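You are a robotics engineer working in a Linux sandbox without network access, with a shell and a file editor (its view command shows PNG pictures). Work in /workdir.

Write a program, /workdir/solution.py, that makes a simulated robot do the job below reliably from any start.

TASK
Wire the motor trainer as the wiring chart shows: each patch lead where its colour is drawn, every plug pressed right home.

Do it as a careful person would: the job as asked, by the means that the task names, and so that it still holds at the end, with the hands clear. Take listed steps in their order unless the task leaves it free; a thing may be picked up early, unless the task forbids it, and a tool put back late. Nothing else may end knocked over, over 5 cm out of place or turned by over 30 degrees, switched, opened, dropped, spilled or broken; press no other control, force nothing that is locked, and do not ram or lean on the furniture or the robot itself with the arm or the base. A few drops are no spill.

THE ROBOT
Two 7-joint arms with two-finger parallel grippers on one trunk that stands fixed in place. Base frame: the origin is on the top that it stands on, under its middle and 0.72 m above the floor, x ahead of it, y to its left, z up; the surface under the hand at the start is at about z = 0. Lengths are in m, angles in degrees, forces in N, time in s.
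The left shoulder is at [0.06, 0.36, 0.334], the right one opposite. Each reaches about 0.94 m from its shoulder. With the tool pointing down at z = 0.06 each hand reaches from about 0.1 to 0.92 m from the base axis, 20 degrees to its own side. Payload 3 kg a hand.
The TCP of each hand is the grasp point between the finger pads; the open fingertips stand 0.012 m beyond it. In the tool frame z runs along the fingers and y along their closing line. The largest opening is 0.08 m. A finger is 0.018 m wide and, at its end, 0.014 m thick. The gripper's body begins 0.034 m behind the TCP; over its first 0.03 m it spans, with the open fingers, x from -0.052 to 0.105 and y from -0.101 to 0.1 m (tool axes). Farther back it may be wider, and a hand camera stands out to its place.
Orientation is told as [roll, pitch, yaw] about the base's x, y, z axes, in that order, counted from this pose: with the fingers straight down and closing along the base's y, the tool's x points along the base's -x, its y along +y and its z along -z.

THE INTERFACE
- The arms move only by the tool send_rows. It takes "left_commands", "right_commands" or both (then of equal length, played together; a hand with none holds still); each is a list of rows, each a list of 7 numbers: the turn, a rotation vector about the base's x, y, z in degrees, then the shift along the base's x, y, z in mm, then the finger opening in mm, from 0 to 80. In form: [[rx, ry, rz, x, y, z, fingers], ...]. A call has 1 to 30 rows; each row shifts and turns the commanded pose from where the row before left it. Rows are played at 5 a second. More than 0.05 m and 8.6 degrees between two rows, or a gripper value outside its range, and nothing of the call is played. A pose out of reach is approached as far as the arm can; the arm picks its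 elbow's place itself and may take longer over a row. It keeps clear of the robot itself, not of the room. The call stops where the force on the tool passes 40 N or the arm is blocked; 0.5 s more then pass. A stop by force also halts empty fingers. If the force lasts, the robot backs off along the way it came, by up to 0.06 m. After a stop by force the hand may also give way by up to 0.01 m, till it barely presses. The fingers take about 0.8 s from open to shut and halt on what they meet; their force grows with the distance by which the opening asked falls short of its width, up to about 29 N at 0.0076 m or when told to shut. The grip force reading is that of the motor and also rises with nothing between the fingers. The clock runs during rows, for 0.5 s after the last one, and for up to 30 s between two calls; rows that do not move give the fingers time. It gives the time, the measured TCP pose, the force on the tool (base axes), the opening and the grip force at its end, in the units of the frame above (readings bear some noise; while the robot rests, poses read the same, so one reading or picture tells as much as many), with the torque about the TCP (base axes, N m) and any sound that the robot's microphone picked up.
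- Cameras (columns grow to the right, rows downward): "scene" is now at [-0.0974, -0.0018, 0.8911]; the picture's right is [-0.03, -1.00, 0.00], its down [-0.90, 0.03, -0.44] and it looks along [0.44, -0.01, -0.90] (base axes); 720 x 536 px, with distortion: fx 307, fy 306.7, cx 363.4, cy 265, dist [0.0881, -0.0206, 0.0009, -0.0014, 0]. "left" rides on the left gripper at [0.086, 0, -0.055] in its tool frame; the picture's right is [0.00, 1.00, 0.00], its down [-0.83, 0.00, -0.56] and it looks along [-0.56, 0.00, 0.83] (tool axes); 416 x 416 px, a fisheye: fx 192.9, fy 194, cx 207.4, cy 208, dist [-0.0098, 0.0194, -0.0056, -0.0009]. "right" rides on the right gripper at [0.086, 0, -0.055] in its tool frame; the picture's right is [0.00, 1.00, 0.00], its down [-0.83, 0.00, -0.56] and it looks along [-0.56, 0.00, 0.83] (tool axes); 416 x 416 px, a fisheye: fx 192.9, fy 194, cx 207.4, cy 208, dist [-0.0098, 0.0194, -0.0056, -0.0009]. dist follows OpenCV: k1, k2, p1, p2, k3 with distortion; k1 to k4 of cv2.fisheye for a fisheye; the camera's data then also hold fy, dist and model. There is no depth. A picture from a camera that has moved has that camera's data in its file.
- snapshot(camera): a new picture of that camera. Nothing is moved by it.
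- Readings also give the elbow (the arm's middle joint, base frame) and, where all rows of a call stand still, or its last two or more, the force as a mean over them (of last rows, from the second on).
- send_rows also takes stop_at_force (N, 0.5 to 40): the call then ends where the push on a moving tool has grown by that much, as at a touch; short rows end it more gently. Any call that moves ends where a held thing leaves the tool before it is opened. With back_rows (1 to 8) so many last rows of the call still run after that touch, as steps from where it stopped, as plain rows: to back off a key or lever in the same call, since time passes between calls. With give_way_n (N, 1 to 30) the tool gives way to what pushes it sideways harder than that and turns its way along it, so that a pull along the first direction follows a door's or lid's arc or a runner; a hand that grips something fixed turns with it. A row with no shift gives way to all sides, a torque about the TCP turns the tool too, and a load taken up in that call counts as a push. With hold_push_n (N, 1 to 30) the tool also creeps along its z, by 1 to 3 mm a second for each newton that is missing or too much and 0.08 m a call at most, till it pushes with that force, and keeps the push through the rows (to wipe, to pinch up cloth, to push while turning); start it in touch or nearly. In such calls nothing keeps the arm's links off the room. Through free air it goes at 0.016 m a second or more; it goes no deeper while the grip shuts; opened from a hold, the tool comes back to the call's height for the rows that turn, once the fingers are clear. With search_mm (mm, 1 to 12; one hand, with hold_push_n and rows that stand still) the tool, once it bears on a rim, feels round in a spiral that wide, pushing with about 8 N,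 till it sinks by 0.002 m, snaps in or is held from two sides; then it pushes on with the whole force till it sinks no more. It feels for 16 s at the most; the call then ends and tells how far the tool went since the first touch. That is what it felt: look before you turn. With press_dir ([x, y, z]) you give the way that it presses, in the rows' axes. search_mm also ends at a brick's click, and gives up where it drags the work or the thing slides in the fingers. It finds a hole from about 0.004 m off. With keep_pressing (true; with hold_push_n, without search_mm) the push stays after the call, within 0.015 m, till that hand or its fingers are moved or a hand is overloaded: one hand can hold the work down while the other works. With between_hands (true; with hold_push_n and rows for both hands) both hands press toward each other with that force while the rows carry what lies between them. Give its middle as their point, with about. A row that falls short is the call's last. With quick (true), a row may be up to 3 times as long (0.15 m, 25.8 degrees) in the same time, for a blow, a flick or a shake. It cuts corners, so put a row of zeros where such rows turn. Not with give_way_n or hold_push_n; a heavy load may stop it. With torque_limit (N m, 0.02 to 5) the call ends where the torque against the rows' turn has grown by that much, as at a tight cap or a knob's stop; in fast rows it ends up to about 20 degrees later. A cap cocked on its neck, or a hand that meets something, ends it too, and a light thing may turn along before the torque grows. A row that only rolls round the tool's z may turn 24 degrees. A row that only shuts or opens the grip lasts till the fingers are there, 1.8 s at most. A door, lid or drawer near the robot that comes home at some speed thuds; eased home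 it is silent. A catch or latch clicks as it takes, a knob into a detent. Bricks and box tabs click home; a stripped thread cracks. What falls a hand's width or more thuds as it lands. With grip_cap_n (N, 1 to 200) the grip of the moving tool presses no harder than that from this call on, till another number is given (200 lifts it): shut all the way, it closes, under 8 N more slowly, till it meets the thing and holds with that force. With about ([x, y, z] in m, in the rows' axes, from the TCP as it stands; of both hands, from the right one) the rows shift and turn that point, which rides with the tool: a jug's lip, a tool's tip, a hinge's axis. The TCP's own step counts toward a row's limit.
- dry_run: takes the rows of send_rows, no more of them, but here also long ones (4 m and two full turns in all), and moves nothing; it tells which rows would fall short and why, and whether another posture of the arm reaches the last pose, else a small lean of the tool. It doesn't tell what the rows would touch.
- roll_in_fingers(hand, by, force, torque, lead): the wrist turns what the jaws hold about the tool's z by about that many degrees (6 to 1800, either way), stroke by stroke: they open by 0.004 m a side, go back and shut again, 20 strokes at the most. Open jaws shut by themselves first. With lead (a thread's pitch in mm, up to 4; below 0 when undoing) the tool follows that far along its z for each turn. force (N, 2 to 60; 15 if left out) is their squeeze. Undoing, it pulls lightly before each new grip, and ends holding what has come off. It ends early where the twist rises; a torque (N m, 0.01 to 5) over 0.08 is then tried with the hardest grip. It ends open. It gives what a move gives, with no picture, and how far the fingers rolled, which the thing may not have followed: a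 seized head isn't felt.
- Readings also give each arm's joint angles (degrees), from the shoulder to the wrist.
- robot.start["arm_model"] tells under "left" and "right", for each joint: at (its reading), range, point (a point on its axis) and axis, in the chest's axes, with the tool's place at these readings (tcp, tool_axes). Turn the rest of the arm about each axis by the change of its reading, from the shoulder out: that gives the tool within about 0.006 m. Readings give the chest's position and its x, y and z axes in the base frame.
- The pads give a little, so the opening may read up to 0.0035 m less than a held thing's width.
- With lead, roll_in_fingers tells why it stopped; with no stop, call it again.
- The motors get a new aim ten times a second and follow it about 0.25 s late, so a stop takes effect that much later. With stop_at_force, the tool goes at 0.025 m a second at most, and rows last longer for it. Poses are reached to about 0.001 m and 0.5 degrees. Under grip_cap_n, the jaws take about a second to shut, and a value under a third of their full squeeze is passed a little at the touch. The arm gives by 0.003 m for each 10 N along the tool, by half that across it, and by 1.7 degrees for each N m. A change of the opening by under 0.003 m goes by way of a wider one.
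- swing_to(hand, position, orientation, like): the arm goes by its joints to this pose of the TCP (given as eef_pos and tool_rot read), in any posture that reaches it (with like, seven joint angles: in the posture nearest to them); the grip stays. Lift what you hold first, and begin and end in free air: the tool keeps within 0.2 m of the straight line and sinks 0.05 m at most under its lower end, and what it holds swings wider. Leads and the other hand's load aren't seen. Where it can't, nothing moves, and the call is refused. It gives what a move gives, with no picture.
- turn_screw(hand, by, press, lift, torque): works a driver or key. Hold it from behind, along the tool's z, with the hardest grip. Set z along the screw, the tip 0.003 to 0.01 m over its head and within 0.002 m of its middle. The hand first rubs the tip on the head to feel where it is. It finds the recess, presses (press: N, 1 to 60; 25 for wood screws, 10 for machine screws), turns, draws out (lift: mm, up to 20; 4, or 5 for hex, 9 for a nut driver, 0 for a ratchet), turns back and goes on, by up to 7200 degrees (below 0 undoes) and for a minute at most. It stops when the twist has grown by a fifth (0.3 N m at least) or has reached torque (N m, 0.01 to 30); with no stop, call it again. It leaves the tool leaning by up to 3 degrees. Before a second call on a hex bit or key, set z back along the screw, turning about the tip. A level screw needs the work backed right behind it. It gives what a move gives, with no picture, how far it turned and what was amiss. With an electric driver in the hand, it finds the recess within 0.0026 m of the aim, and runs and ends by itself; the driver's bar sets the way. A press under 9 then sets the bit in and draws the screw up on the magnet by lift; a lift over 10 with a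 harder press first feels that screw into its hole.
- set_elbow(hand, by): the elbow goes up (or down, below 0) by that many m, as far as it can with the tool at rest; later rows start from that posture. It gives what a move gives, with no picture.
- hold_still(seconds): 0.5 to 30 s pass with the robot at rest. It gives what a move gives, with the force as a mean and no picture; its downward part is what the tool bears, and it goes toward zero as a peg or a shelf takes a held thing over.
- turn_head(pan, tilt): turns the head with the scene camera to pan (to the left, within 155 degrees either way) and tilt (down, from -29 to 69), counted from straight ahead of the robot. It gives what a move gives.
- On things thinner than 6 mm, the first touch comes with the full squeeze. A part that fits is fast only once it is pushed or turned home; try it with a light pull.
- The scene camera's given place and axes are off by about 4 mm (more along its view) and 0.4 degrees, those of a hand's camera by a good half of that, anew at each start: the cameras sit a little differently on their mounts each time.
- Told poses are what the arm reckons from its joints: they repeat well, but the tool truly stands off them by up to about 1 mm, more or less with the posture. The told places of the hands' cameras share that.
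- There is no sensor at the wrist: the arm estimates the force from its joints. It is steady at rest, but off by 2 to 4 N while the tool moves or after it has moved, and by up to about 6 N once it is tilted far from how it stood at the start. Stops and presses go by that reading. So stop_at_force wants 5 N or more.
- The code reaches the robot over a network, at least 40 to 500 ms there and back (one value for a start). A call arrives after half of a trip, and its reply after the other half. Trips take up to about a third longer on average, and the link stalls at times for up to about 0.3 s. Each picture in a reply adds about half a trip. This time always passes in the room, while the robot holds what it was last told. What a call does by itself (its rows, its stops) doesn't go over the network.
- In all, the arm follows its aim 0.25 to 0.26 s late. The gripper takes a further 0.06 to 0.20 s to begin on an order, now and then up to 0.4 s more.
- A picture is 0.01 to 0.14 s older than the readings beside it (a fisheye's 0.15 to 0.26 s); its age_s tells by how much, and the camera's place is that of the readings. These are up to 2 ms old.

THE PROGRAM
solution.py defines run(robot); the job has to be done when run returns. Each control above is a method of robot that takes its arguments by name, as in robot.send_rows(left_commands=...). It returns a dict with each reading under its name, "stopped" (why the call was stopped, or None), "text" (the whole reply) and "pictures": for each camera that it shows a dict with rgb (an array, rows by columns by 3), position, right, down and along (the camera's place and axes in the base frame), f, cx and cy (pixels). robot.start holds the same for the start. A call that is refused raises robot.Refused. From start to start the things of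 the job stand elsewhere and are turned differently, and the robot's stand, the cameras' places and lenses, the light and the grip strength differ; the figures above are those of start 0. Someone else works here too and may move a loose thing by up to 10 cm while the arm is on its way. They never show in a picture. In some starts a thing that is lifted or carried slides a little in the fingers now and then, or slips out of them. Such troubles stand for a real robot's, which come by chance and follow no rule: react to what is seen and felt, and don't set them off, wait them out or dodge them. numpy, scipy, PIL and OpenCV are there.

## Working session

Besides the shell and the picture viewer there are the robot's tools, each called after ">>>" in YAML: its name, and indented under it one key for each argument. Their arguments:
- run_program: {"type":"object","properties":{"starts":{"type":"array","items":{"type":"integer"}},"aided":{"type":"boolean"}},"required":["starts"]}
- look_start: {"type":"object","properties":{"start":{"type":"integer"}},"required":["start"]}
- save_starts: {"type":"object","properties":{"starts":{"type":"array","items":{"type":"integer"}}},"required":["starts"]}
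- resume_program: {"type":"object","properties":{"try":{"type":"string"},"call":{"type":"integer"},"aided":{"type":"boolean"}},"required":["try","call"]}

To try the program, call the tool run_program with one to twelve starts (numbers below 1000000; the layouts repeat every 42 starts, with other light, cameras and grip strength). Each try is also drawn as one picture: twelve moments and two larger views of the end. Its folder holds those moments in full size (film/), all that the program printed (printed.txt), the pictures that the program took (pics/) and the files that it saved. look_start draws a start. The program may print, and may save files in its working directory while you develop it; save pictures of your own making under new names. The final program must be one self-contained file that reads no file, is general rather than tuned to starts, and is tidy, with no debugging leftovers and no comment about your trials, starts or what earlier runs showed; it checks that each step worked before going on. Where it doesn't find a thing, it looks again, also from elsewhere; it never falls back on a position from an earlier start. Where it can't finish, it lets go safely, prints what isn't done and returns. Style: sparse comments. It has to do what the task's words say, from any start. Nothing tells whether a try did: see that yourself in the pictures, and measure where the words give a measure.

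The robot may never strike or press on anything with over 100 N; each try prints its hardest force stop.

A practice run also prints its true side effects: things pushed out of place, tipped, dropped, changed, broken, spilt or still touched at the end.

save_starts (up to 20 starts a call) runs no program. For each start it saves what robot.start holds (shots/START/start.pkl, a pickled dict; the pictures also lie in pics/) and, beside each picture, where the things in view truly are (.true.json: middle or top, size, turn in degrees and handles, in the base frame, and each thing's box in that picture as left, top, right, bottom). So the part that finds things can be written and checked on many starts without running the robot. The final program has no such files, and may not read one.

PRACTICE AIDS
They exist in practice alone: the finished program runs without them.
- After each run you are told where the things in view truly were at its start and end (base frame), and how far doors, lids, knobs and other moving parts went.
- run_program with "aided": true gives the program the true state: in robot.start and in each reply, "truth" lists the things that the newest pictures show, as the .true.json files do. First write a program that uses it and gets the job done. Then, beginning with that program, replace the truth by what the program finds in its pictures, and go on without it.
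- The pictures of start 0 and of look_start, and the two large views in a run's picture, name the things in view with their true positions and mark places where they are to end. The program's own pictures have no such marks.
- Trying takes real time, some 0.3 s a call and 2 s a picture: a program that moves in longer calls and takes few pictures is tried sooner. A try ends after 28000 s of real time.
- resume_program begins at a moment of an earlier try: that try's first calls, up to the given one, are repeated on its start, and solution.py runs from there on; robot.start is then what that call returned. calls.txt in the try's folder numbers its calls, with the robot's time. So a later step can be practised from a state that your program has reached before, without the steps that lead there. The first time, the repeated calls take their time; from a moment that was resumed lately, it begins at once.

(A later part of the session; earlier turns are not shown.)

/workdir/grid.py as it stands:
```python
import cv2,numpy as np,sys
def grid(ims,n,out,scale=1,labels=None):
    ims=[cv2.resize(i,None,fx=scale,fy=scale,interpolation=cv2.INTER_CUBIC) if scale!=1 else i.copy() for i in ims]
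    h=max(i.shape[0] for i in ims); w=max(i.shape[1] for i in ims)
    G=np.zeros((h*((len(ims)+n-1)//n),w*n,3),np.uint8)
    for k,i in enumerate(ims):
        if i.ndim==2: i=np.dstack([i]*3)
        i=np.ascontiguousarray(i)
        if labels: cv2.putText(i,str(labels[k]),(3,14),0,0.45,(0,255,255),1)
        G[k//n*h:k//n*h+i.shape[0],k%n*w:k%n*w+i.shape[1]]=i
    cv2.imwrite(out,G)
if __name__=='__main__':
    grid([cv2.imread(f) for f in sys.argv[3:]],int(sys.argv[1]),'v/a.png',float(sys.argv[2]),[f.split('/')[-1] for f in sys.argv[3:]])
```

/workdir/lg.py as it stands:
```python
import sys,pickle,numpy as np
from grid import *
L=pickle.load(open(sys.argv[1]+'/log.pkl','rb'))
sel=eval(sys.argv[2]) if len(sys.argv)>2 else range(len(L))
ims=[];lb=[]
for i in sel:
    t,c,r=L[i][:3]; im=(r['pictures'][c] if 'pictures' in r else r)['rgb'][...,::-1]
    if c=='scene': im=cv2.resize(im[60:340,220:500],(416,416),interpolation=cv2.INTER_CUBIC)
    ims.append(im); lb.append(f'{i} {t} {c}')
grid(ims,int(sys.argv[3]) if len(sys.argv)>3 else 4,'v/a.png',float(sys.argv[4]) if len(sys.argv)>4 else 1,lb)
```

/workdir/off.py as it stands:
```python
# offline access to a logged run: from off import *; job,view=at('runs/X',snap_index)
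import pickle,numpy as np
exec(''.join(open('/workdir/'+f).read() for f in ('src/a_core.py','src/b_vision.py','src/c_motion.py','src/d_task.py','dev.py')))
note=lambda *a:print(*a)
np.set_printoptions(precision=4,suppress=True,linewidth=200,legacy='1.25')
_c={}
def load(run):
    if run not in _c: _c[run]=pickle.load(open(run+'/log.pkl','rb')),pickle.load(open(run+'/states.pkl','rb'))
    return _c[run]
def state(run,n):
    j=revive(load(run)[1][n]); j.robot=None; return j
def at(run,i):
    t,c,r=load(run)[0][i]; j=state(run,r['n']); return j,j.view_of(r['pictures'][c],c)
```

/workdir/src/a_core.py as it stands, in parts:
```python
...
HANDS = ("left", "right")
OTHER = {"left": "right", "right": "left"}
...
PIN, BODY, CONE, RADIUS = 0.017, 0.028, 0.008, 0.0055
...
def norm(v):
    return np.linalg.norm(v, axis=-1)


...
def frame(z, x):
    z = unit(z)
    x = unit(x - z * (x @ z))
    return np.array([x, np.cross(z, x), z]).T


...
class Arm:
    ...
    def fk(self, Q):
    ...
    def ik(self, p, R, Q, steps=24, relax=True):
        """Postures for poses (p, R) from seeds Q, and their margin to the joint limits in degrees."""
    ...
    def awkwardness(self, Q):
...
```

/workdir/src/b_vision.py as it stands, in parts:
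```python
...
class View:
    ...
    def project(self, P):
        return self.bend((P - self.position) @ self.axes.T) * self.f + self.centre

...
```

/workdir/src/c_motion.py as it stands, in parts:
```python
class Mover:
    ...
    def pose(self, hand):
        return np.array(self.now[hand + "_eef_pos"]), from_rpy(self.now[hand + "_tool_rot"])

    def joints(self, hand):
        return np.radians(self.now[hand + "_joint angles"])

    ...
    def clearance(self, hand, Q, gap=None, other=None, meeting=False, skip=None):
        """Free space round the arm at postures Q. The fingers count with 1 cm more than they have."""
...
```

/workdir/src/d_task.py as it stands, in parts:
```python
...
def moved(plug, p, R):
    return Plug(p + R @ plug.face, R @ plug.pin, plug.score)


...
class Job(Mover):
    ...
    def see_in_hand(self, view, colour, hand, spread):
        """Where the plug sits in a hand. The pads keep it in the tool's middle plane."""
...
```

```bash
cd /workdir; cat > tr.sh <<'EOF'
#!/bin/sh
# tr.sh RUN from to : compact trace
awk -v a=${2:-0} -v b=${3:-99999} '{n=substr($1,2)+0; if (substr($1,1,1)!="[" || (n>=a && n<=b)) print}' $1/trace.txt | grep -v -e 'settle' -e '>park>' -e '^  ' -e "^\[[^]]*\] {" | sed -e 's/ [0-9]*r\]/]/' -e 's/    */ /g' -e 's/array//g' -e 's/stopped in row.*hand): //' | cut -c1-${4:-170}
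EOF
chmod +x tr.sh; ./tr.sh runs/015_start10 36
```

```text
[36 47s] snap 10 right study>survey
[36 47s] ===== red
[37 49s] locate>survey>swing r [0.2727, 0.089, 0.1644] [9, 13, -7] F [0.6, -1.7, 2.1] gap 0.0799 
[39 50s] snap 11 right locate>survey
[39 50s] red [(([0.2038, 0.1422, 0.0057]), ([-0.9579,  0.2869, -0.015 ]), 0.74), (([0.1952, 0.1138, 0.0057]), ([-0.9573,  0.2887, -0.0158]), 0.72)]
[40 52s] pick>grip r [0.2732, 0.0886, 0.1644] [9, 13, -6] F [0.3, -1.0, 2.5] gap 0.0216 
[41 54s] pick>swing r [0.1829, 0.1172, 0.0737] [0, 5, -17] F [0.9, 0.4, 0.7] gap 0.0216 
[43 54s] snap 12 right pick
[44 56s] pick>line r [0.1836, 0.1178, 0.0352] [0, 6, -18] F [-0.8, -0.1, 2.3] gap 0.0216 
[45 57s] pick>line r [0.184, 0.1177, 0.0131] [0, 6, -18] F [0.0, 0.7, 3.0] gap 0.0216 
[46 59s] pick>grip r [0.184, 0.1176, 0.0133] [0, 6, -18] F [-0.5, -0.2, 1.5] gap 0.0029 
[47 60s] pick>line r [0.1834, 0.1178, 0.0432] [0, 6, -18] F [-0.6, 0.0, 0.2] gap 0.0029 
[48 61s] pick>line r [0.1833, 0.1176, 0.0997] [0, 6, -18] F [0.0, -0.3, -1.5] gap 0.0029 
[49 63s] hand_over>swing r [0.2281, 0.1037, 0.1455] [6, 11, 17] F [-1.3, -0.3, 0.5] gap 0.0025 
[50 66s] hand_over>swing r [0.3396, 0.0317, 0.1807] [14, -30, 85] F [-2.2, -1.1, 1.2] gap 0.0025 
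[51 67s] hand_over>grip l [0.3601, 0.5003, 0.3604] [0, 0, 0] F [-1.6, 2.2, -1.2] gap 0.0256 
[52 70s] hand_over>swing l [0.5619, 0.5636, 0.3756] [-13, 2, -6] F [-0.7, -0.8, -1.0] gap 0.0256 
[53 74s] hand_over>swing l [0.5259, 0.1894, 0.2904] [-42, 3, 7] F [-1.5, 1.2, 1.2] gap 0.0256 
[54 76s] hand_over>swing l [0.3316, 0.1089, 0.23] [-52, 3, 14] F [-1.7, -1.1, 1.2] gap 0.0256 
[56 77s] snap 13 left hand_over
[56 77s] in hand [ 0.002 0.001  -0.0857] 0.8177114085455206
[56 77s] roll -50
[57 79s] hand_over>line l [0.332, 0.1161, 0.2142] [-63, -30, -5] F [-3.4, -1.0, 3.0] gap 0.0256 
[58 80s] hand_over>line l [0.3357, 0.0903, 0.2029] [-63, -30, -5] F [-4.2, 0.1, 3.0] gap 0.0256 
[59 82s] hand_over>line l [0.3402, 0.0613, 0.1907] [-63, -30, -5] F [-3.0, 1.7, 2.6] gap 0.0256 
[60 83s] hand_over>grip l [0.3406, 0.0618, 0.1904] [-63, -30, -5] F [-2.2, 2.2, 2.4] gap 0.0115 
[61 84s] hand_over>grip r [0.3393, 0.0315, 0.1801] [14, -30, 85] F [-1.9, 0.7, 1.8] gap 0.0216 
[62 86s] hand_over>line r [0.3517, 0.001, 0.231] [14, -30, 85] F [-0.6, -0.6, 1.0] gap 0.0216 
[65 94s] insert>trail>line l [0.3407, 0.0623, 0.4098] [-63, -29, -5] F [-4.3, -2.3, 2.3] gap 0.0115 
[65 94s] REFUSED swing_to insert>trail>swing it found no way there; nothing moved
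[66 98s] insert>trail>swing>line l [0.4913, 0.1775, 0.6216] [-27, -12, -62] F [-0.6, 0.6, 0.0] gap 0.0115 
[66 98s] REFUSED swing_to insert>trail>swing it found no way there; nothing moved
[67 101s] insert>trail>swing>line l [0.4617, 0.3085, 0.3847] [0, -15, -90] F [-1.2, 0.2, 0.6] gap 0.0115 
[68 102s] insert>trail l [0.4615, 0.3087, 0.385] [0, -15, -90] F [-1.5, 0.4, 0.0] gap 0.0115 
[69 102s] snap 14 scene insert>trail
[70 108s] insert>trail>through l [0.4241, 0.0974, 0.2642] [0, -15, -90] F [-3.3, 1.7, 0.6] gap 0.0115 
[71 110s] insert>trail>line l [0.4242, 0.0973, 0.136] [0, -15, -90] F [-1.4, -1.0, 1.3] gap 0.0115 
[72 114s] insert>swing l [0.4253, 0.0982, 0.1364] [0, -15, -90] F [-0.5, -0.7, 0.6] gap 0.0115 
[73 115s] insert>line l [0.4251, 0.0983, 0.0851] [0, -15, -90] F [-0.6, -1.0, 1.9] gap 0.0115 
[74 115s] snap 15 left insert
[74 115s] in hand [-0.0024  0. -0. ] 0.5181392031448043
[74 115s] ring +12 [-1.5336  0.4381  0. ]
[74 115s] ring 0 V [-0.2107  0.2265  0. ]
[74 115s] ring PWM [-0.0794  0.1529  0. ]
[74 115s] ring V+ [ 1.9138 -3.0562  0. ]
[74 115s] ring GND [-0.1576  0.7169  0. ]
[74 115s] socket [ 0.0004 -0.0009  0. ]
[75 116s] insert>line l [0.425, 0.0967, 0.0777] [0, -15, -90] F [0.3, 0.4, 1.0] gap 0.0115 
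[76 118s] insert>press>line l [0.4254, 0.0984, 0.0553] [0, -15, -90] F [-1.1, 3.1, 4.5] gap 0.0115 heard: snap the force on the tool changed by as much as was asked; the 
[76 118s] short -0.0006999999999579981 True
[77 119s] insert>let_go>grip l [0.4254, 0.0971, 0.0552] [0, -15, -90] F [-1.1, -0.4, 1.9] gap 0.0205 
[78 121s] insert>let_go>line l [0.4251, 0.0974, 0.1651] [0, -15, -90] F [-1.7, 0.4, -1.2] gap 0.0205 
[79 121s] snap 16 left insert>let_go
[79 121s] ===== red
[80 124s] locate>survey>swing l [0.548, 0.2946, 0.1822] [-5, 1, -5] F [-1.3, 0.8, -0.3] gap 0.0205 
[82 125s] snap 17 left locate>survey
[82 125s] red [(([0.4241, 0.1742, 0.0131]), ([-0.0439,  0.7289, -0.6832]), 0.49)]
[83 127s] pick>grip l [0.5478, 0.2943, 0.182] [-5, 1, -5] F [-1.3, 1.2, -0.6] gap 0.0223 
[84 130s] pick>swing l [0.4208, 0.2303, 0.0591] [0, -16, -86] F [-1.8, 2.2, 0.5] gap 0.0223 
[86 130s] snap 18 left pick
[87 132s] pick>line l [0.4219, 0.204, 0.0321] [0, -20, -86] F [-1.7, 1.6, 0.6] gap 0.0223 
[88 133s] pick>line l [0.4224, 0.1902, 0.0154] [0, -20, -86] F [-0.7, 2.1, 1.5] gap 0.0223 
[89 135s] pick>grip l [0.4223, 0.1896, 0.0151] [0, -20, -86] F [-0.6, 2.0, 0.9] gap 0.0022 
[90 136s] pick>line l [0.4205, 0.2091, 0.0381] [0, -20, -86] F [-1.5, -0.3, 1.0] gap 0.0018 
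[91 137s] pick>line l [0.421, 0.2097, 0.0997] [0, -20, -86] F [-0.7, 1.8, -1.2] gap 0.0018 
[92 140s] hand_over>swing l [0.431, 0.1533, 0.1477] [-6, -14, -69] F [-1.0, 0.6, -0.9] gap 0.0018 
[93 142s] hand_over>swing l [0.4055, 0.1367, 0.1407] [-6, -22, -50] F [0.4, 0.7, 1.3] gap 0.0018 
[94 143s] hand_over>grip r [0.3599, -0.4999, 0.4001] [0, 0, 0] F [-0.3, -0.3, 1.3] gap 0.0256 
[95 146s] hand_over>swing r [0.4425, 0.0746, 0.195] [47, -5, 28] F [-0.9, -2.4, 2.5] gap 0.0256 
[97 146s] snap 19 right hand_over
[97 146s] in hand [ 0.0031 -0.003 0.0051] 0.10428836595047733
[97 146s] TROUBLE the red plug is not to be seen in the hand
[98 148s] recover>grip r [0.4429, 0.0734, 0.1951] [47, -5, 28] F [-0.6, -2.4, 1.7] gap 0.0256 
[99 149s] recover>line r [0.46, 0.0331, 0.2361] [47, -5, 27] F [-1.4, 0.4, 1.4] gap 0.0256 
[101 155s] recover>put_down>swing l [0.4518, 0.2865, 0.118] [0, 20, -85] F [0.5, -6.7, -4.9] gap 0.0018 
[102 156s] recover>put_down>line l [0.452, 0.2866, 0.035] [0, 20, -85] F [-1.5, -2.8, 0.4] gap 0.0018 
[103 158s] recover>put_down>line l [0.4522, 0.2863, 0.0199] [0, 20, -85] F [-1.4, -4.6, 2.8] gap 0.0018 
[104 159s] recover>put_down>let_go>grip l [0.452, 0.2865, 0.0198] [0, 20, -85] F [-0.2, 3.0, -0.8] gap 0.0202 
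[105 161s] recover>put_down>let_go>line l [0.4515, 0.2882, 0.1288] [0, 20, -84] F [1.1, 2.2, -1.2] gap 0.0202 
[106 161s] snap 20 left recover>put_down>let_go
[106 161s] ===== red
[107 163s] locate>survey>swing l [0.5045, 0.2182, 0.1756] [5, 6, -27] F [-1.5, 3.4, -0.7] gap 0.0202 
[109 164s] snap 21 left locate>survey
[109 164s] red [(([0.4131, 0.2761, 0.0055]), ([ 0.0859,  0.9963, -0.0067]), 0.78)]
[110 166s] pick>grip l [0.5045, 0.2184, 0.1756] [5, 6, -27] F [-1.6, 3.2, -0.2] gap 0.022 
[111 168s] pick>swing l [0.478, 0.2385, 0.1588] [-10, 4, -65] F [1.1, 0.6, 0.4] gap 0.022 
[112 170s] pick>swing l [0.4147, 0.2922, 0.0751] [0, -20, -95] F [-0.2, -0.3, 0.0] gap 0.022 
[114 171s] snap 22 left pick
[115 172s] pick>line l [0.4147, 0.2904, 0.0391] [0, -11, -95] F [-1.8, 0.1, -1.5] gap 0.022 
[116 174s] pick>line l [0.4142, 0.29, 0.0165] [0, -11, -95] F [-1.8, 0.4, 0.3] gap 0.022 
[117 175s] pick>grip l [0.4141, 0.29, 0.0165] [0, -11, -95] F [-1.9, 0.0, 0.3] gap 0.0025 
[118 176s] pick>line l [0.4141, 0.2901, 0.0466] [0, -11, -95] F [-1.0, 0.0, -1.8] gap 0.0025 
[119 177s] pick>line l [0.4138, 0.2903, 0.0995] [0, -11, -95] F [-1.8, 1.5, -1.4] gap 0.0025 
[120 180s] hand_over>swing l [0.4146, 0.0928, 0.1591] [-10, -46, -87] F [-2.9, -0.6, 1.0] gap 0.0025 
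[121 180s] hand_over>grip r [0.3601, -0.5002, 0.3998] [0, 0, 0] F [-0.3, -0.8, 1.7] gap 0.0256 
[122 184s] hand_over>swing r [0.3977, 0.0133, 0.2081] [53, -2, -17] F [1.2, -1.4, 3.0] gap 0.0256 
[124 185s] snap 23 right hand_over
[124 185s] in hand [ 0.0034 -0.0014 -0.0564] 0.7617226744042912
[124 185s] roll 90
[125 186s] hand_over>line r [0.4047, 0.0364, 0.1867] [56, -1, -17] F [0.6, -1.4, 2.9] gap 0.0256 
[126 188s] hand_over>line r [0.4127, 0.0621, 0.1691] [56, -1, -17] F [0.3, -2.5, 3.1] gap 0.0256 
[127 190s] hand_over>grip r [0.4126, 0.0618, 0.169] [56, -1, -17] F [0.1, -2.9, 3.5] gap 0.0112 
[128 191s] hand_over>grip l [0.4144, 0.0935, 0.1592] [-10, -46, -87] F [-4.1, -2.0, 1.4] gap 0.0216 
[129 192s] hand_over>line l [0.4232, 0.1363, 0.2002] [-10, -46, -87] F [-2.3, -2.4, 0.0] gap 0.0216 
[132 202s] insert>swing r [0.4251, 0.0421, 0.1354] [0, -15, 105] F [0.3, -1.4, 1.8] gap 0.0112 
[133 203s] insert>line r [0.4255, 0.0418, 0.0848] [0, -15, 105] F [0.1, -1.4, 2.9] gap 0.0112 
[134 203s] snap 24 right insert
[134 203s] in hand [-0.003 0.0001 -0.0003] 0.766480442522806
[134 203s] ring V+ [0.12 0.0388 0. ]
[134 203s] ring GND [-0.1373  0.2277  0. ]
[134 203s] ring IN [-0.6617  0.2747  0. ]
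[134 203s] ring A [-0.1258 -0.0303  0. ]
[134 203s] ring B [-0.551 -0.013  0. ]
[134 203s] socket [-0.0009  0.0009  0. ]
[135 204s] insert>line r [0.4241, 0.0429, 0.078] [0, -15, 105] F [0.3, -1.6, 2.1] gap 0.0112 
[136 206s] insert>press>line r [0.4244, 0.0428, 0.0539] [0, -15, 105] F [-1.1, -1.4, 4.8] gap 0.0112 heard: snap the force on the tool changed by as much as was asked; th
[136 206s] short -0.0020999999999579966 True
[137 207s] insert>let_go>grip r [0.4245, 0.0428, 0.0538] [0, -15, 105] F [-0.5, -0.7, 3.6] gap 0.0202 
[138 209s] insert>let_go>line r [0.4244, 0.0425, 0.1635] [0, -15, 105] F [-0.1, 0.0, 0.5] gap 0.0202 
[139 209s] snap 25 right insert>let_go
[139 209s] ===== black
[140 214s] locate>survey>swing r [0.3144, 0.2327, 0.1805] [5, 3, 11] F [1.3, -2.7, 2.0] gap 0.0202 
[142 214s] snap 26 right locate>survey
[142 214s] black [(([0.2191, 0.247 , 0.0056]), ([-0.9946, -0.1041, -0.0012]), 0.76), (([0.2224, 0.2175, 0.0055]), ([-0.995 , -0.0993, -0.0087]), 0.75)]
[143 216s] pick>grip r [0.3146, 0.2326, 0.1805] [5, 3, 11] F [0.3, -2.2, 1.7] gap 0.022 
[144 218s] pick>swing r [0.2099, 0.2167, 0.0729] [0, -1, 6] F [1.0, -0.3, 2.2] gap 0.022 
[146 219s] snap 27 right pick
[147 220s] pick>line r [0.2096, 0.2166, 0.0348] [0, -1, 5] F [-1.2, 0.3, 3.6] gap 0.0151 
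[148 222s] pick>line r [0.2103, 0.2163, 0.0127] [0, -1, 5] F [-0.2, -0.9, 3.0] gap 0.0151 
[149 223s] pick>grip r [0.2101, 0.2163, 0.0126] [0, -1, 5] F [-0.5, -0.9, 2.8] gap 0.0029 
[150 224s] pick>line r [0.2096, 0.2161, 0.0428] [0, -1, 5] F [-0.5, -0.2, 0.8] gap 0.0029 
[151 225s] pick>line r [0.2096, 0.2163, 0.1001] [0, -1, 5] F [0.7, -1.0, 0.1] gap 0.0029 
[152 228s] hand_over>swing r [0.2718, 0.2004, 0.1449] [21, -4, 46] F [-0.2, -0.2, 2.0] gap 0.0029 
[153 230s] hand_over>swing r [0.3563, 0.1406, 0.1514] [14, -39, 78] F [-0.3, -0.3, 1.5] gap 0.0029 
[154 232s] hand_over>grip l [0.3603, 0.5, 0.3599] [0, 0, 0] F [-2.0, 1.8, -0.2] gap 0.0256 
[155 234s] hand_over>swing l [0.356, 0.2152, 0.2063] [-48, 1, 8] F [-1.7, 0.1, 2.6] gap 0.0256 
[157 235s] snap 28 left hand_over
[157 235s] in hand [ 0.0016 -0.0006 -0.0074] 0.3346260364426505
[157 235s] roll -90
[158 236s] hand_over>line l [0.3583, 0.193, 0.1869] [-49, 2, 9] F [-3.0, 0.1, 1.9] gap 0.0256 
[159 238s] hand_over>line l [0.3604, 0.169, 0.1654] [-49, 2, 9] F [-1.4, 0.3, 2.2] gap 0.0256 
[160 240s] hand_over>grip l [0.3604, 0.169, 0.1655] [-49, 2, 9] F [-1.1, 0.3, 2.7] gap 0.0112 
[161 241s] hand_over>grip r [0.3563, 0.1408, 0.1511] [14, -39, 78] F [0.9, 0.1, 2.3] gap 0.022 
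[162 242s] hand_over>line r [0.3641, 0.1015, 0.1961] [14, -39, 78] F [-0.7, 0.2, 1.9] gap 0.022 
[165 251s] insert>trail>line l [0.3606, 0.17, 0.3855] [-49, 2, 9] F [-1.8, -1.3, 0.1] gap 0.0112 
[166 256s] insert>trail>swing l [0.4191, 0.2796, 0.385] [0, -15, -180] F [-1.2, -1.5, -0.6] gap 0.0112 
[167 257s] insert>trail l [0.4191, 0.2796, 0.3848] [0, -15, 180] F [-0.8, -0.4, -0.1] gap 0.0112 
[168 257s] snap 29 scene insert>trail
[169 262s] insert>trail>through l [0.3873, 0.0981, 0.2858] [0, -15, 180] F [-0.4, 3.8, 0.0] gap 0.0112 
[170 265s] insert>trail>line l [0.3876, 0.0978, 0.1364] [0, -15, 180] F [0.6, 1.0, 2.5] gap 0.0112 
[171 266s] insert>line l [0.3868, 0.0976, 0.085] [0, -15, 180] F [0.6, 1.3, 1.1] gap 0.0112 
[172 266s] snap 30 left insert
[172 266s] in hand [-0.0049  0. -0. ] 0.34490085745131854
[172 266s] ring GND [-0.0511  0.0347  0. ]
[172 266s] socket [ 0.0008 -0.0008  0. ]
[173 267s] insert>line l [0.3876, 0.0968, 0.0776] [0, -15, 180] F [-0.2, 0.4, 1.8] gap 0.0112 
[174 269s] insert>press>line l [0.3887, 0.0977, 0.0638] [0, -15, 180] F [-0.6, 1.7, 3.2] gap 0.0112 the force on the tool changed by as much as was asked; the c
[174 269s] short 0.0078000000000419956 False
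[175 270s] insert>press>line l [0.3887, 0.0977, 0.0634] [0, -15, 180] F [0.6, 2.7, 1.9] gap 0.0112 the force on the tool changed by as much as was asked; the c
[176 271s] insert>line l [0.3882, 0.0971, 0.1136] [0, -15, 180] F [-0.7, 1.1, -1.1] gap 0.0112 
[176 271s] TROUBLE the black plug did not go into socket 0 V
[177 276s] recover>put_down>swing l [0.3173, 0.2302, 0.1307] [0, 30, 14] F [-0.3, -2.2, 0.2] gap 0.0112 
[178 278s] recover>put_down>line l [0.3176, 0.2303, 0.0459] [0, 30, 14] F [0.0, 1.2, 1.5] gap 0.0112 
[179 279s] recover>put_down>line l [0.3173, 0.2305, 0.0308] [0, 30, 14] F [0.4, 0.7, 1.6] gap 0.0112 
[180 280s] recover>put_down>let_go>grip l [0.3173, 0.2304, 0.0308] [0, 30, 14] F [0.8, 1.5, 0.8] gap 0.0202 
[181 282s] recover>put_down>let_go>line l [0.3172, 0.2304, 0.1407] [0, 30, 14] F [-0.6, 0.0, 0.6] gap 0.0202 
[182 282s] snap 31 left recover>put_down>let_go
[182 282s] ===== blue
[183 285s] locate>survey>swing l [0.2535, -0.1034, 0.1649] [-1, 15, -11] F [-2.0, 2.0, 0.5] gap 0.0202 
[185 286s] snap 32 left locate>survey
[185 286s] blue [(([ 0.1713, -0.1075,  0.0055]), ([-0.9856,  0.169 ,  0.0018]), 0.77), (([ 0.1757, -0.0778,  0.0059]), ([-0.9853,  0.1705,  0.0048]), 0.75)]
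[186 288s] pick>grip l [0.2525, -0.1037, 0.1642] [-1, 15, -11] F [-2.0, 1.6, 0.1] gap 0.022 
[187 290s] pick>swing l [0.1644, -0.0754, 0.074] [0, 6, -10] F [-0.1, 0.9, -0.3] gap 0.022 
[189 291s] snap 33 left pick
[190 292s] pick>line l [0.1653, -0.0764, 0.0362] [0, 8, -10] F [-0.2, 0.6, 2.0] gap 0.022 
[191 294s] pick>line l [0.1649, -0.076, 0.0144] [0, 8, -9] F [-1.1, 0.5, 1.2] gap 0.022 
[192 295s] pick>grip l [0.1647, -0.0761, 0.0144] [0, 8, -9] F [-1.0, 0.3, 0.8] gap 0.0029 
[193 296s] pick>line l [0.1657, -0.0761, 0.0445] [0, 8, -9] F [0.3, 1.7, -1.4] gap 0.0029 
[194 297s] pick>line l [0.1654, -0.0764, 0.1002] [0, 8, -9] F [0.6, 1.4, -2.6] gap 0.0029 
[195 300s] hand_over>swing l [0.2113, -0.0884, 0.1331] [1, -1, -37] F [-2.0, 0.8, -0.3] gap 0.0029 
[196 303s] hand_over>swing l [0.2448, -0.0192, 0.1582] [1, -36, -72] F [-1.7, 0.7, 1.7] gap 0.0029 
[197 304s] hand_over>grip r [0.3598, -0.4995, 0.3994] [0, 0, 0] F [0.2, -0.3, 1.4] gap 0.0259 
[198 307s] hand_over>swing r [0.5202, -0.1988, 0.6591] [20, 5, 16] F [0.4, -2.4, 0.6] gap 0.0259 
[199 311s] hand_over>swing r [0.5602, -0.1262, 0.5859] [49, -8, 9] F [1.4, 0.1, 0.6] gap 0.0259 
[200 314s] hand_over>swing r [0.2521, -0.0935, 0.2126] [50, -11, 8] F [1.4, -1.0, 2.8] gap 0.0259 
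[202 314s] snap 34 right hand_over
[202 314s] in hand [ 0.0024 -0.0005  0.0145] 0.8501541621886236
[202 314s] roll 50
[203 316s] hand_over>line r [0.2582, -0.0956, 0.2049] [46, -40, 37] F [0.4, -1.5, 2.9] gap 0.0259 
[204 317s] hand_over>line r [0.2555, -0.0714, 0.1903] [46, -40, 36] F [0.2, -2.0, 2.7] gap 0.0259 
[205 319s] hand_over>line r [0.2537, -0.0453, 0.1734] [46, -40, 36] F [-0.2, -2.0, 3.8] gap 0.0259 
[206 320s] hand_over>grip r [0.2538, -0.0446, 0.1732] [46, -40, 36] F [-0.5, -2.2, 3.6] gap 0.0112 
[207 322s] hand_over>grip l [0.2448, -0.0193, 0.1581] [1, -36, -72] F [-2.9, 1.4, 2.2] gap 0.0216 
[208 323s] hand_over>line l [0.2321, 0.014, 0.2073] [1, -36, -72] F [-1.7, -1.1, 0.0] gap 0.0216 
[208 323s] TROUBLE no free way for the left arm
[209 325s] recover>grip l [0.2323, 0.014, 0.2073] [1, -36, -72] F [-1.5, -1.0, 0.0] gap 0.0216 
[210 327s] recover>line l [0.2235, 0.0361, 0.2412] [2, -36, -72] F [-2.2, -1.2, 0.3] gap 0.0216 
[210 327s] TROUBLE the left arm did not get where it was sent
[211 328s] recover>let_go>grip l [0.2236, 0.036, 0.2412] [2, -36, -72] F [-2.5, -1.0, 0.4] gap 0.0198 
[212 329s] recover>let_go>line l [0.2236, 0.036, 0.2412] [2, -36, -72] F [-2.5, -1.1, 0.4] gap 0.0198 
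[212 329s] TROUBLE the left arm did not get where it was sent
[212 329s] Traceback (most recent call last):
<run_path>.Trouble: no free way for the left arm

During handling of the above exception, another exception occurred:

Traceback (most recent call last):
<run_path>.Trouble: the left arm did not get where it was sent

During handling of the above exception, another exception occurred:

Traceback (most recent call last):
<run_path>.Trouble: the left arm did not get where it was sent
```

View /workdir/runs/015_start10/film.png

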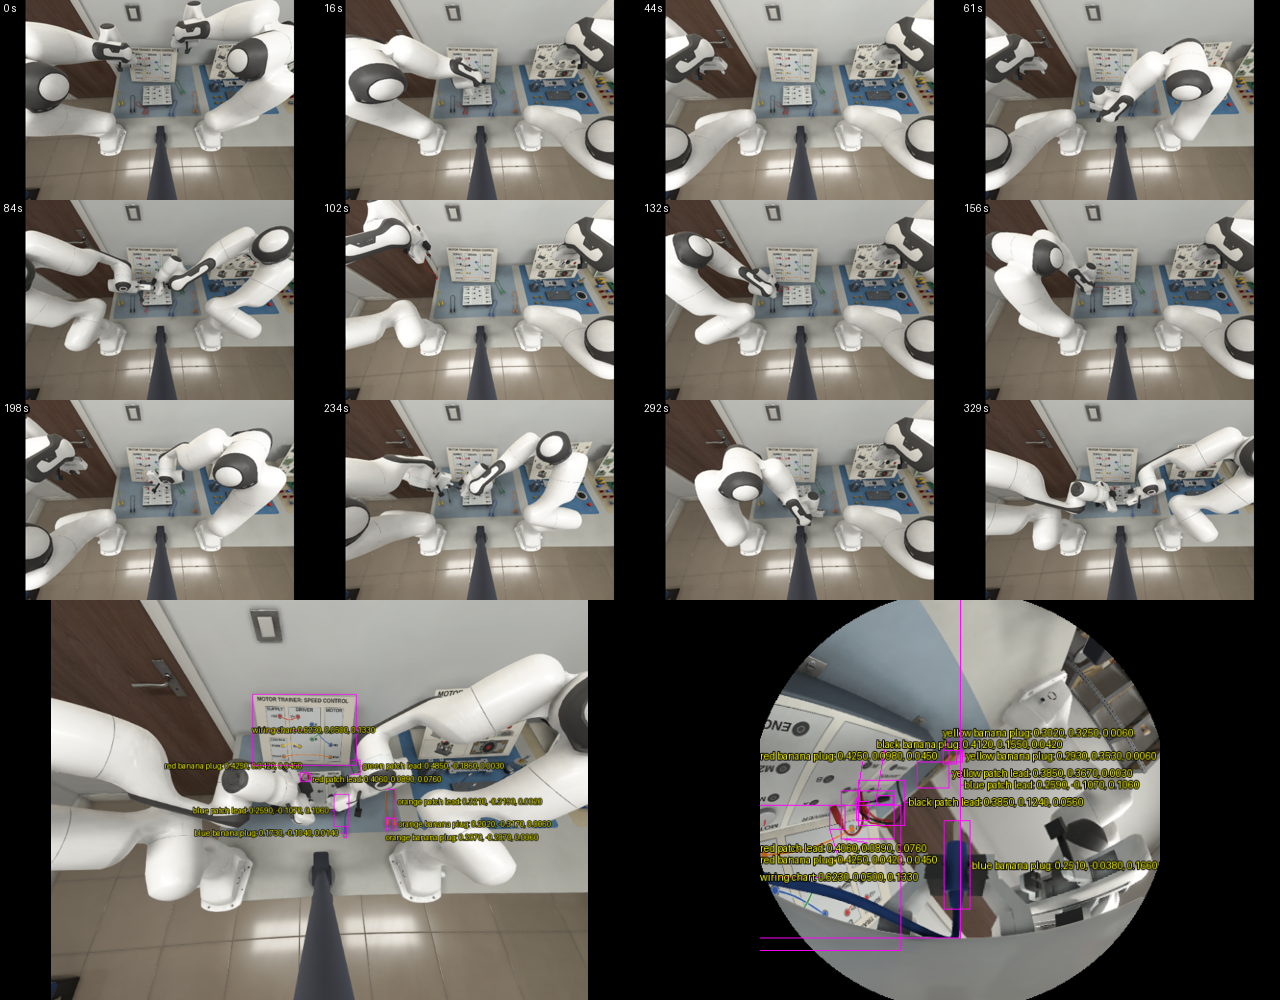

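```bash
cd /workdir && python3 lg.py runs/015_start10 "[14,15,16,17,18,19,25,26,28,29,30,31]" 4 1
```

```text
(no output)
```

View /workdir/v/a.png

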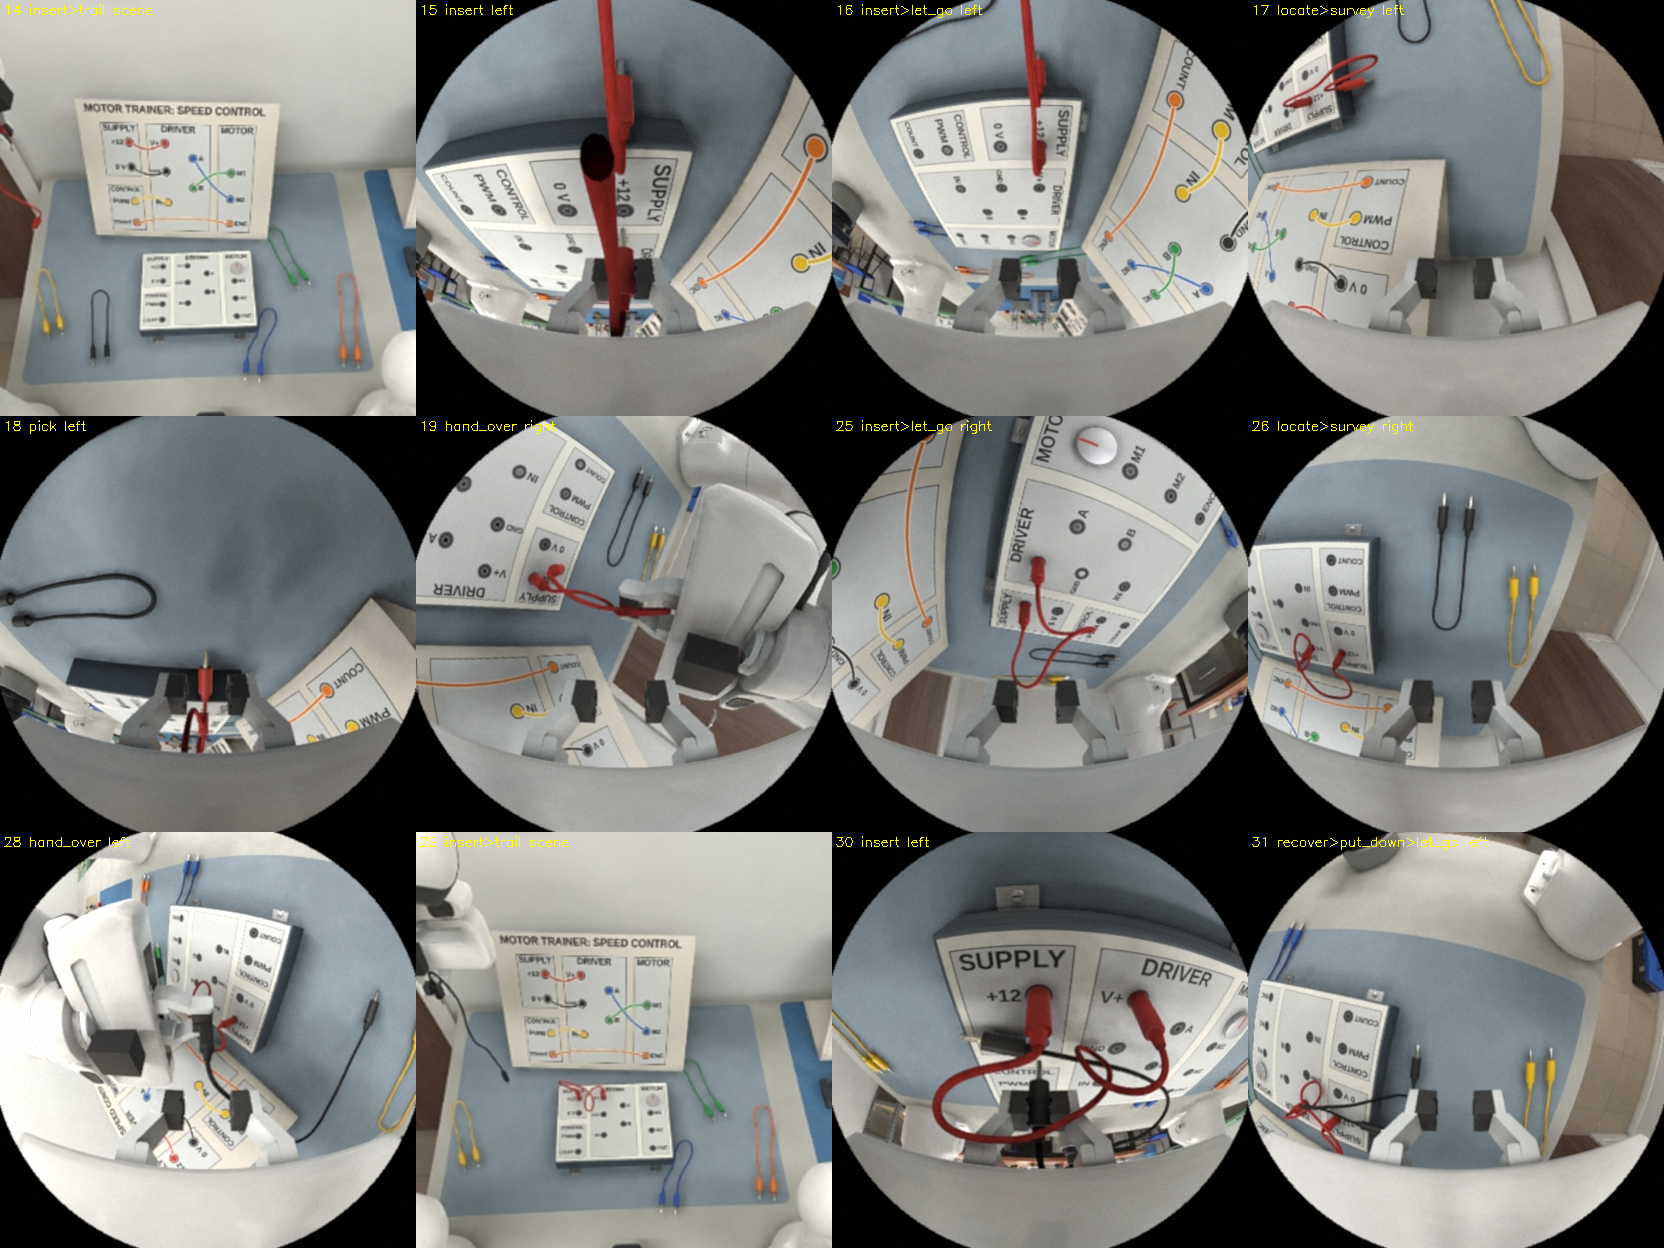

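```bash
cd /workdir
cat > t5.py <<'EOF'
from off import *
import time
j=state('runs/015_start10',208)
for h in HANDS: print(h,np.degrees(j.joints(h)).round(),np.degrees(j.parked[h]).round(),np.degrees(j.arms[h].limits).round().tolist())
h='left';g=j.parked[h]
t=np.linspace(0,1,13)[:,None]; Q=j.joints(h)*(1-t)+g*t
print(j.clearance(h,Q).round(3)); print(j.clearance(h,Q,other=False).round(3)); print(j.arms[h].fk(Q)[0].round(3).T)
for n in (56,124,157,202):
    j=state('runs/015_start10',n); print(n,[np.degrees(j.joints(h)).round() for h in HANDS])
for n in (43,86,114,146,189,74,134,172):
    j=state('runs/015_start10',n); print(n,[np.degrees(j.joints(h)).round() for h in HANDS if norm(j.joints(h)-j.parked[h])>0.1])
EOF
python3 t5.py
```

```text
left [ -70.   29.  112.  162. -110.    9.   74.] [ -8. -42. -15. 152. -10.  70. -15.] [[-164.0, 164.0], [-99.0, 99.0], [-164.0, 164.0], [6.0, 174.0], [-164.0, 164.0], [-33.0, 179.0], [-209.0, 119.0]]
right [ -65.   35.  108.  164.  118.   16. -133.] [ -8. -43. -14. 146. -10.  76. -15.] [[-164.0, 164.0], [-99.0, 99.0], [-164.0, 164.0], [6.0, 174.0], [-164.0, 164.0], [-33.0, 179.0], [-209.0, 119.0]]
[0.031 0.047 0.058 0.056 0.055 0.091 0.118 0.117 0.116 0.114 0.111 0.108 0.104]
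[0.088 0.113 0.077 0.056 0.055 0.091 0.118 0.117 0.116 0.114 0.111 0.108 0.104]
[[0.232 0.279 0.325 0.368 0.404 0.431 0.445 0.448 0.439 0.422 0.4   0.379 0.36 ]
 [0.014 0.049 0.1   0.165 0.235 0.304 0.367 0.419 0.459 0.486 0.501 0.505 0.5  ]
 [0.207 0.158 0.12  0.099 0.099 0.118 0.152 0.195 0.239 0.28  0.313 0.339 0.36 ]]
56 [array([-81.,  49., 121., 163., 109.,  -7., -63.]), array([-42.,  41.,  82., 149., -30.,  18., -27.])]
124 [array([ -63.,   38.,   86.,  154.,   31.,   18., -102.]), array([ 32.,  -1.,  15., 145., 125.,  24., -55.])]
157 [array([  9., -27.,   1., 171.,  74.,  49., -40.]), array([ -9.,  41.,  63., 138.,   1.,  -3., -45.])]
202 [array([ -40.,   38.,   86.,  155., -124.,   21.,   82.]), array([-82.,  47., 130., 171., 109.,  -3., -76.])]
43 [array([ 54.,  21.,  19., 138.,  -4.,  22.,  92.])]
86 [array([-45.,  22.,  50., 160., -18.,   3., -65.])]
114 [array([-77.,  28.,  67., 161., -28.,  15., -79.])]
146 [array([ 63.,  32.,  13., 117., -13.,  32.,  79.])]
189 [array([ 51.,  16.,  22., 145.,  -1.,  22.,  64.])]
74 [array([ 10.,  14.,  26., 150.,  35.,  11., -89.])]
134 [array([ 28.,  24.,  18., 133.,  18.,  18., -77.])]
172 [array([  19.,   13.,   17.,  144.,    8.,   36., -151.])]
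```

```bash
cd /workdir && cat > t5.py <<'EOF'
from off import *
for n in (56,124,157,202):
    j=state('runs/015_start10',n)
    for h in HANDS:
        p,R=j.pose(h); arm=j.arms[h]
        seeds=np.vstack([j.parked[h],arm.seeds,j.joints(h)])
        Q,m=arm.ik(np.tile(p,(8,1)),np.tile(R,(8,1,1)),seeds)
        print(n,h,np.degrees(j.joints(h)).round(),j.now[h+'_elbow'],arm.awkwardness(j.joints(h)[None]).round(2))
        seen=[]
        for q,mm,a in zip(Q,m,arm.awkwardness(Q)):
            if mm>0 and all(norm(q-s)>0.3 for s in seen): seen.append(q); print('      ',np.degrees(q).round(),round(mm),a.round(2),arm.fk(q[None])[2][0,3].round(2))
EOF
python3 t5.py
```

```text
56 left [-81.  49. 121. 163. 109.  -7. -63.] [0.163, 0.5579, 0.573] [1.11]
       [ 34. -28.   3. 170. 100.  33. -35.] 4 1.19 [-0.01  0.4   0.65]
       [-80.  49. 118. 161. 118.  -8. -73.] 13 0.3 [0.17 0.56 0.57]
56 right [-42.  41.  82. 149. -30.  18. -27.] [0.275, -0.446, 0.564] [0.]
       [ 29.   1.  21. 145.  61.  32. -91.] 29 0.0 [ 0.12 -0.29  0.65]
       [-42.  41.  82. 149. -29.  18. -27.] 25 0.0 [ 0.27 -0.45  0.56]
       [-40.  27.  87. 150.  13.  16. -57.] 24 0.0 [ 0.22 -0.39  0.61]
       [ 14.   2.  37. 145.  61.  32. -91.] 29 0.0 [ 0.12 -0.29  0.65]
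124 left [ -63.   38.   86.  154.   31.   18. -102.] [0.223, 0.5012, 0.5799] [0.]
       [  18.    3.    7.  148.   76.   47. -130.] 26 0.0 [0.15 0.32 0.65]
       [-67.  57.  77. 154. -27.  17. -60.] 20 0.28 [0.24 0.58 0.49]
       [ -63.   36.   86.  154.   34.   19. -104.] 20 0.0 [0.22 0.49 0.58]
       [  -1.    3.   27.  149.   75.   46. -130.] 25 0.0 [0.15 0.33 0.65]
124 right [ 32.  -1.  15. 145. 125.  24. -55.] [0.111, -0.3022, 0.6511] [0.]
       [ 34.  -1.  14. 145. 125.  24. -55.] 29 0.0 [ 0.11 -0.3   0.65]
       [-34.  30.  69. 158. -20. -30.  59.] 3 1.65 [ 0.26 -0.4   0.59]
       [-45.  10.  92. 143. 129.  16. -65.] 31 0.44 [ 0.16 -0.34  0.65]
157 left [  9. -27.   1. 171.  74.  49. -40.] [-0.0089, 0.369, 0.653] [1.46]
       [  9. -27.   0. 171.  74.  48. -40.] 3 1.47 [-0.01  0.37  0.65]
       [-114.   73.   85.  174.  -58.   32.   44.] 0 2.6 [0.01 0.67 0.42]
157 right [ -9.  41.  63. 138.   1.  -3. -45.] [0.3031, -0.3232, 0.549] [0.05]
       [  34.   19.   25.  129.   84.   19. -105.] 45 0.0 [ 0.18 -0.23  0.61]
       [-11.  43.  60. 136. -27.  -2. -22.] 31 0.1 [ 0.32 -0.34  0.53]
       [-12.  46.  59. 135. -41.  -1. -11.] 32 0.14 [ 0.32 -0.34  0.53]
       [ -9.  40.  63. 138.   5.  -3. -48.] 30 0.04 [ 0.3  -0.32  0.55]
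       [  22.   22.   38.  129.   80.   15. -104.] 45 0.0 [ 0.2  -0.25  0.6 ]
202 left [ -40.   38.   86.  155. -124.   21.   82.] [0.2658, 0.428, 0.5779] [0.]
       [ 52.   3.   6. 169. -13. -28.   1.] 5 2.58 [0.11 0.28 0.64]
       [ -40.   35.   85.  155. -125.   19.   85.] 19 0.0 [0.26 0.42 0.59]
       [  41.    1.   27.  146.  159.    2. -162.] 5 2.34 [0.09 0.28 0.65]
       [ 16.   4.  44. 170.  -7. -28.  -5.] 4 3.09 [0.12 0.28 0.64]
       [ -12.  -28.   89.  155.  123.   22. -104.] 19 0.0 [-0.07  0.25  0.61]
202 right [-82.  47. 130. 171. 109.  -3. -76.] [0.1501, -0.545, 0.5881] [2.31]
       [ -80.   46.   84.  169. -118.   -5.  106.] 5 1.58 [ 0.18 -0.58  0.55]
       [ -77.   49.  122.  166.  129.   -7. -103.] 8 0.7 [ 0.18 -0.55  0.58]
```

```bash
cd /workdir && cat > t5.py <<'EOF'
from off import *
from grid import grid
def outline(rear):
    rows = [(a, s * RADIUS, 0, s, 0, 0.46 / 12) for a in np.linspace(-0.002, 0.002 - BODY, 6) for s in (-1, 1)]
    for angle in np.radians([30, 55, 125, 150]):
        rows += [(0, RADIUS * np.cos(angle), RADIUS * np.sin(angle), 0.5 * np.cos(angle), 1, 0.34 / 4)]
    rows += [(-BODY - a, s * 0.003, 0, s, 0, 0.2 / 4) for a in (0.0045, 0.007) for s in (-1, 1)]
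ims=[]
for run,idx in (('runs/015_start10',(13,19,23,28,34)),('runs/014_start10',(13,))):
  for i in idx:
    j,v=at(run,i); h=OTHER[load(run)[0][i][1]]; c={13:'red',19:'red',23:'red',28:'black',34:'blue'}[i] if '15' in run else 'black'
    v.dark[:]=0
    p0=moved(j.held[h],*j.pose(h)); p=j.see_in_hand(v,c,h,(0.003,0.003,0.25))
    k=5; im=cv2.resize(v.picture['rgb'][...,::-1],None,fx=k,fy=k,interpolation=cv2.INTER_CUBIC)
    for q,col in ((p0,(0,255,0)),(p,(255,0,255))):
        a,b=frame(q.pin,Z).T[:2]; ring=np.array([np.cos(t)*a+np.sin(t)*b for t in np.linspace(0,6.283,24)])
        for al,r in ((0,RADIUS),(-BODY,RADIUS),(-BODY-CONE,0.0025)):
            cv2.polylines(im,[((v.project(q.at(al)+r*ring)*k+2)*8).round().astype(np.int32)],False,col,1,cv2.LINE_AA,3)
    u=(v.project(p0.middle)*k).astype(int); ims.append(im[u[1]-200:u[1]+200,u[0]-200:u[0]+200])
grid(ims,3,'v/a.png')
EOF
python3 t5.py
```

```text
in hand [ 0.002   0.001  -0.0857] 0.8177114085455206
in hand [ 0.0031 -0.003   0.0051] 0.10428836595047733
in hand [ 0.0034 -0.0014 -0.0564] 0.7617226744042912
in hand [ 0.0014 -0.0007 -0.0074] 0.5340080048168988
in hand [ 0.0024 -0.0005  0.0145] 0.8501541621886236
in hand [-0.0022  0.0008  0.0253] 0.564486592848331
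```

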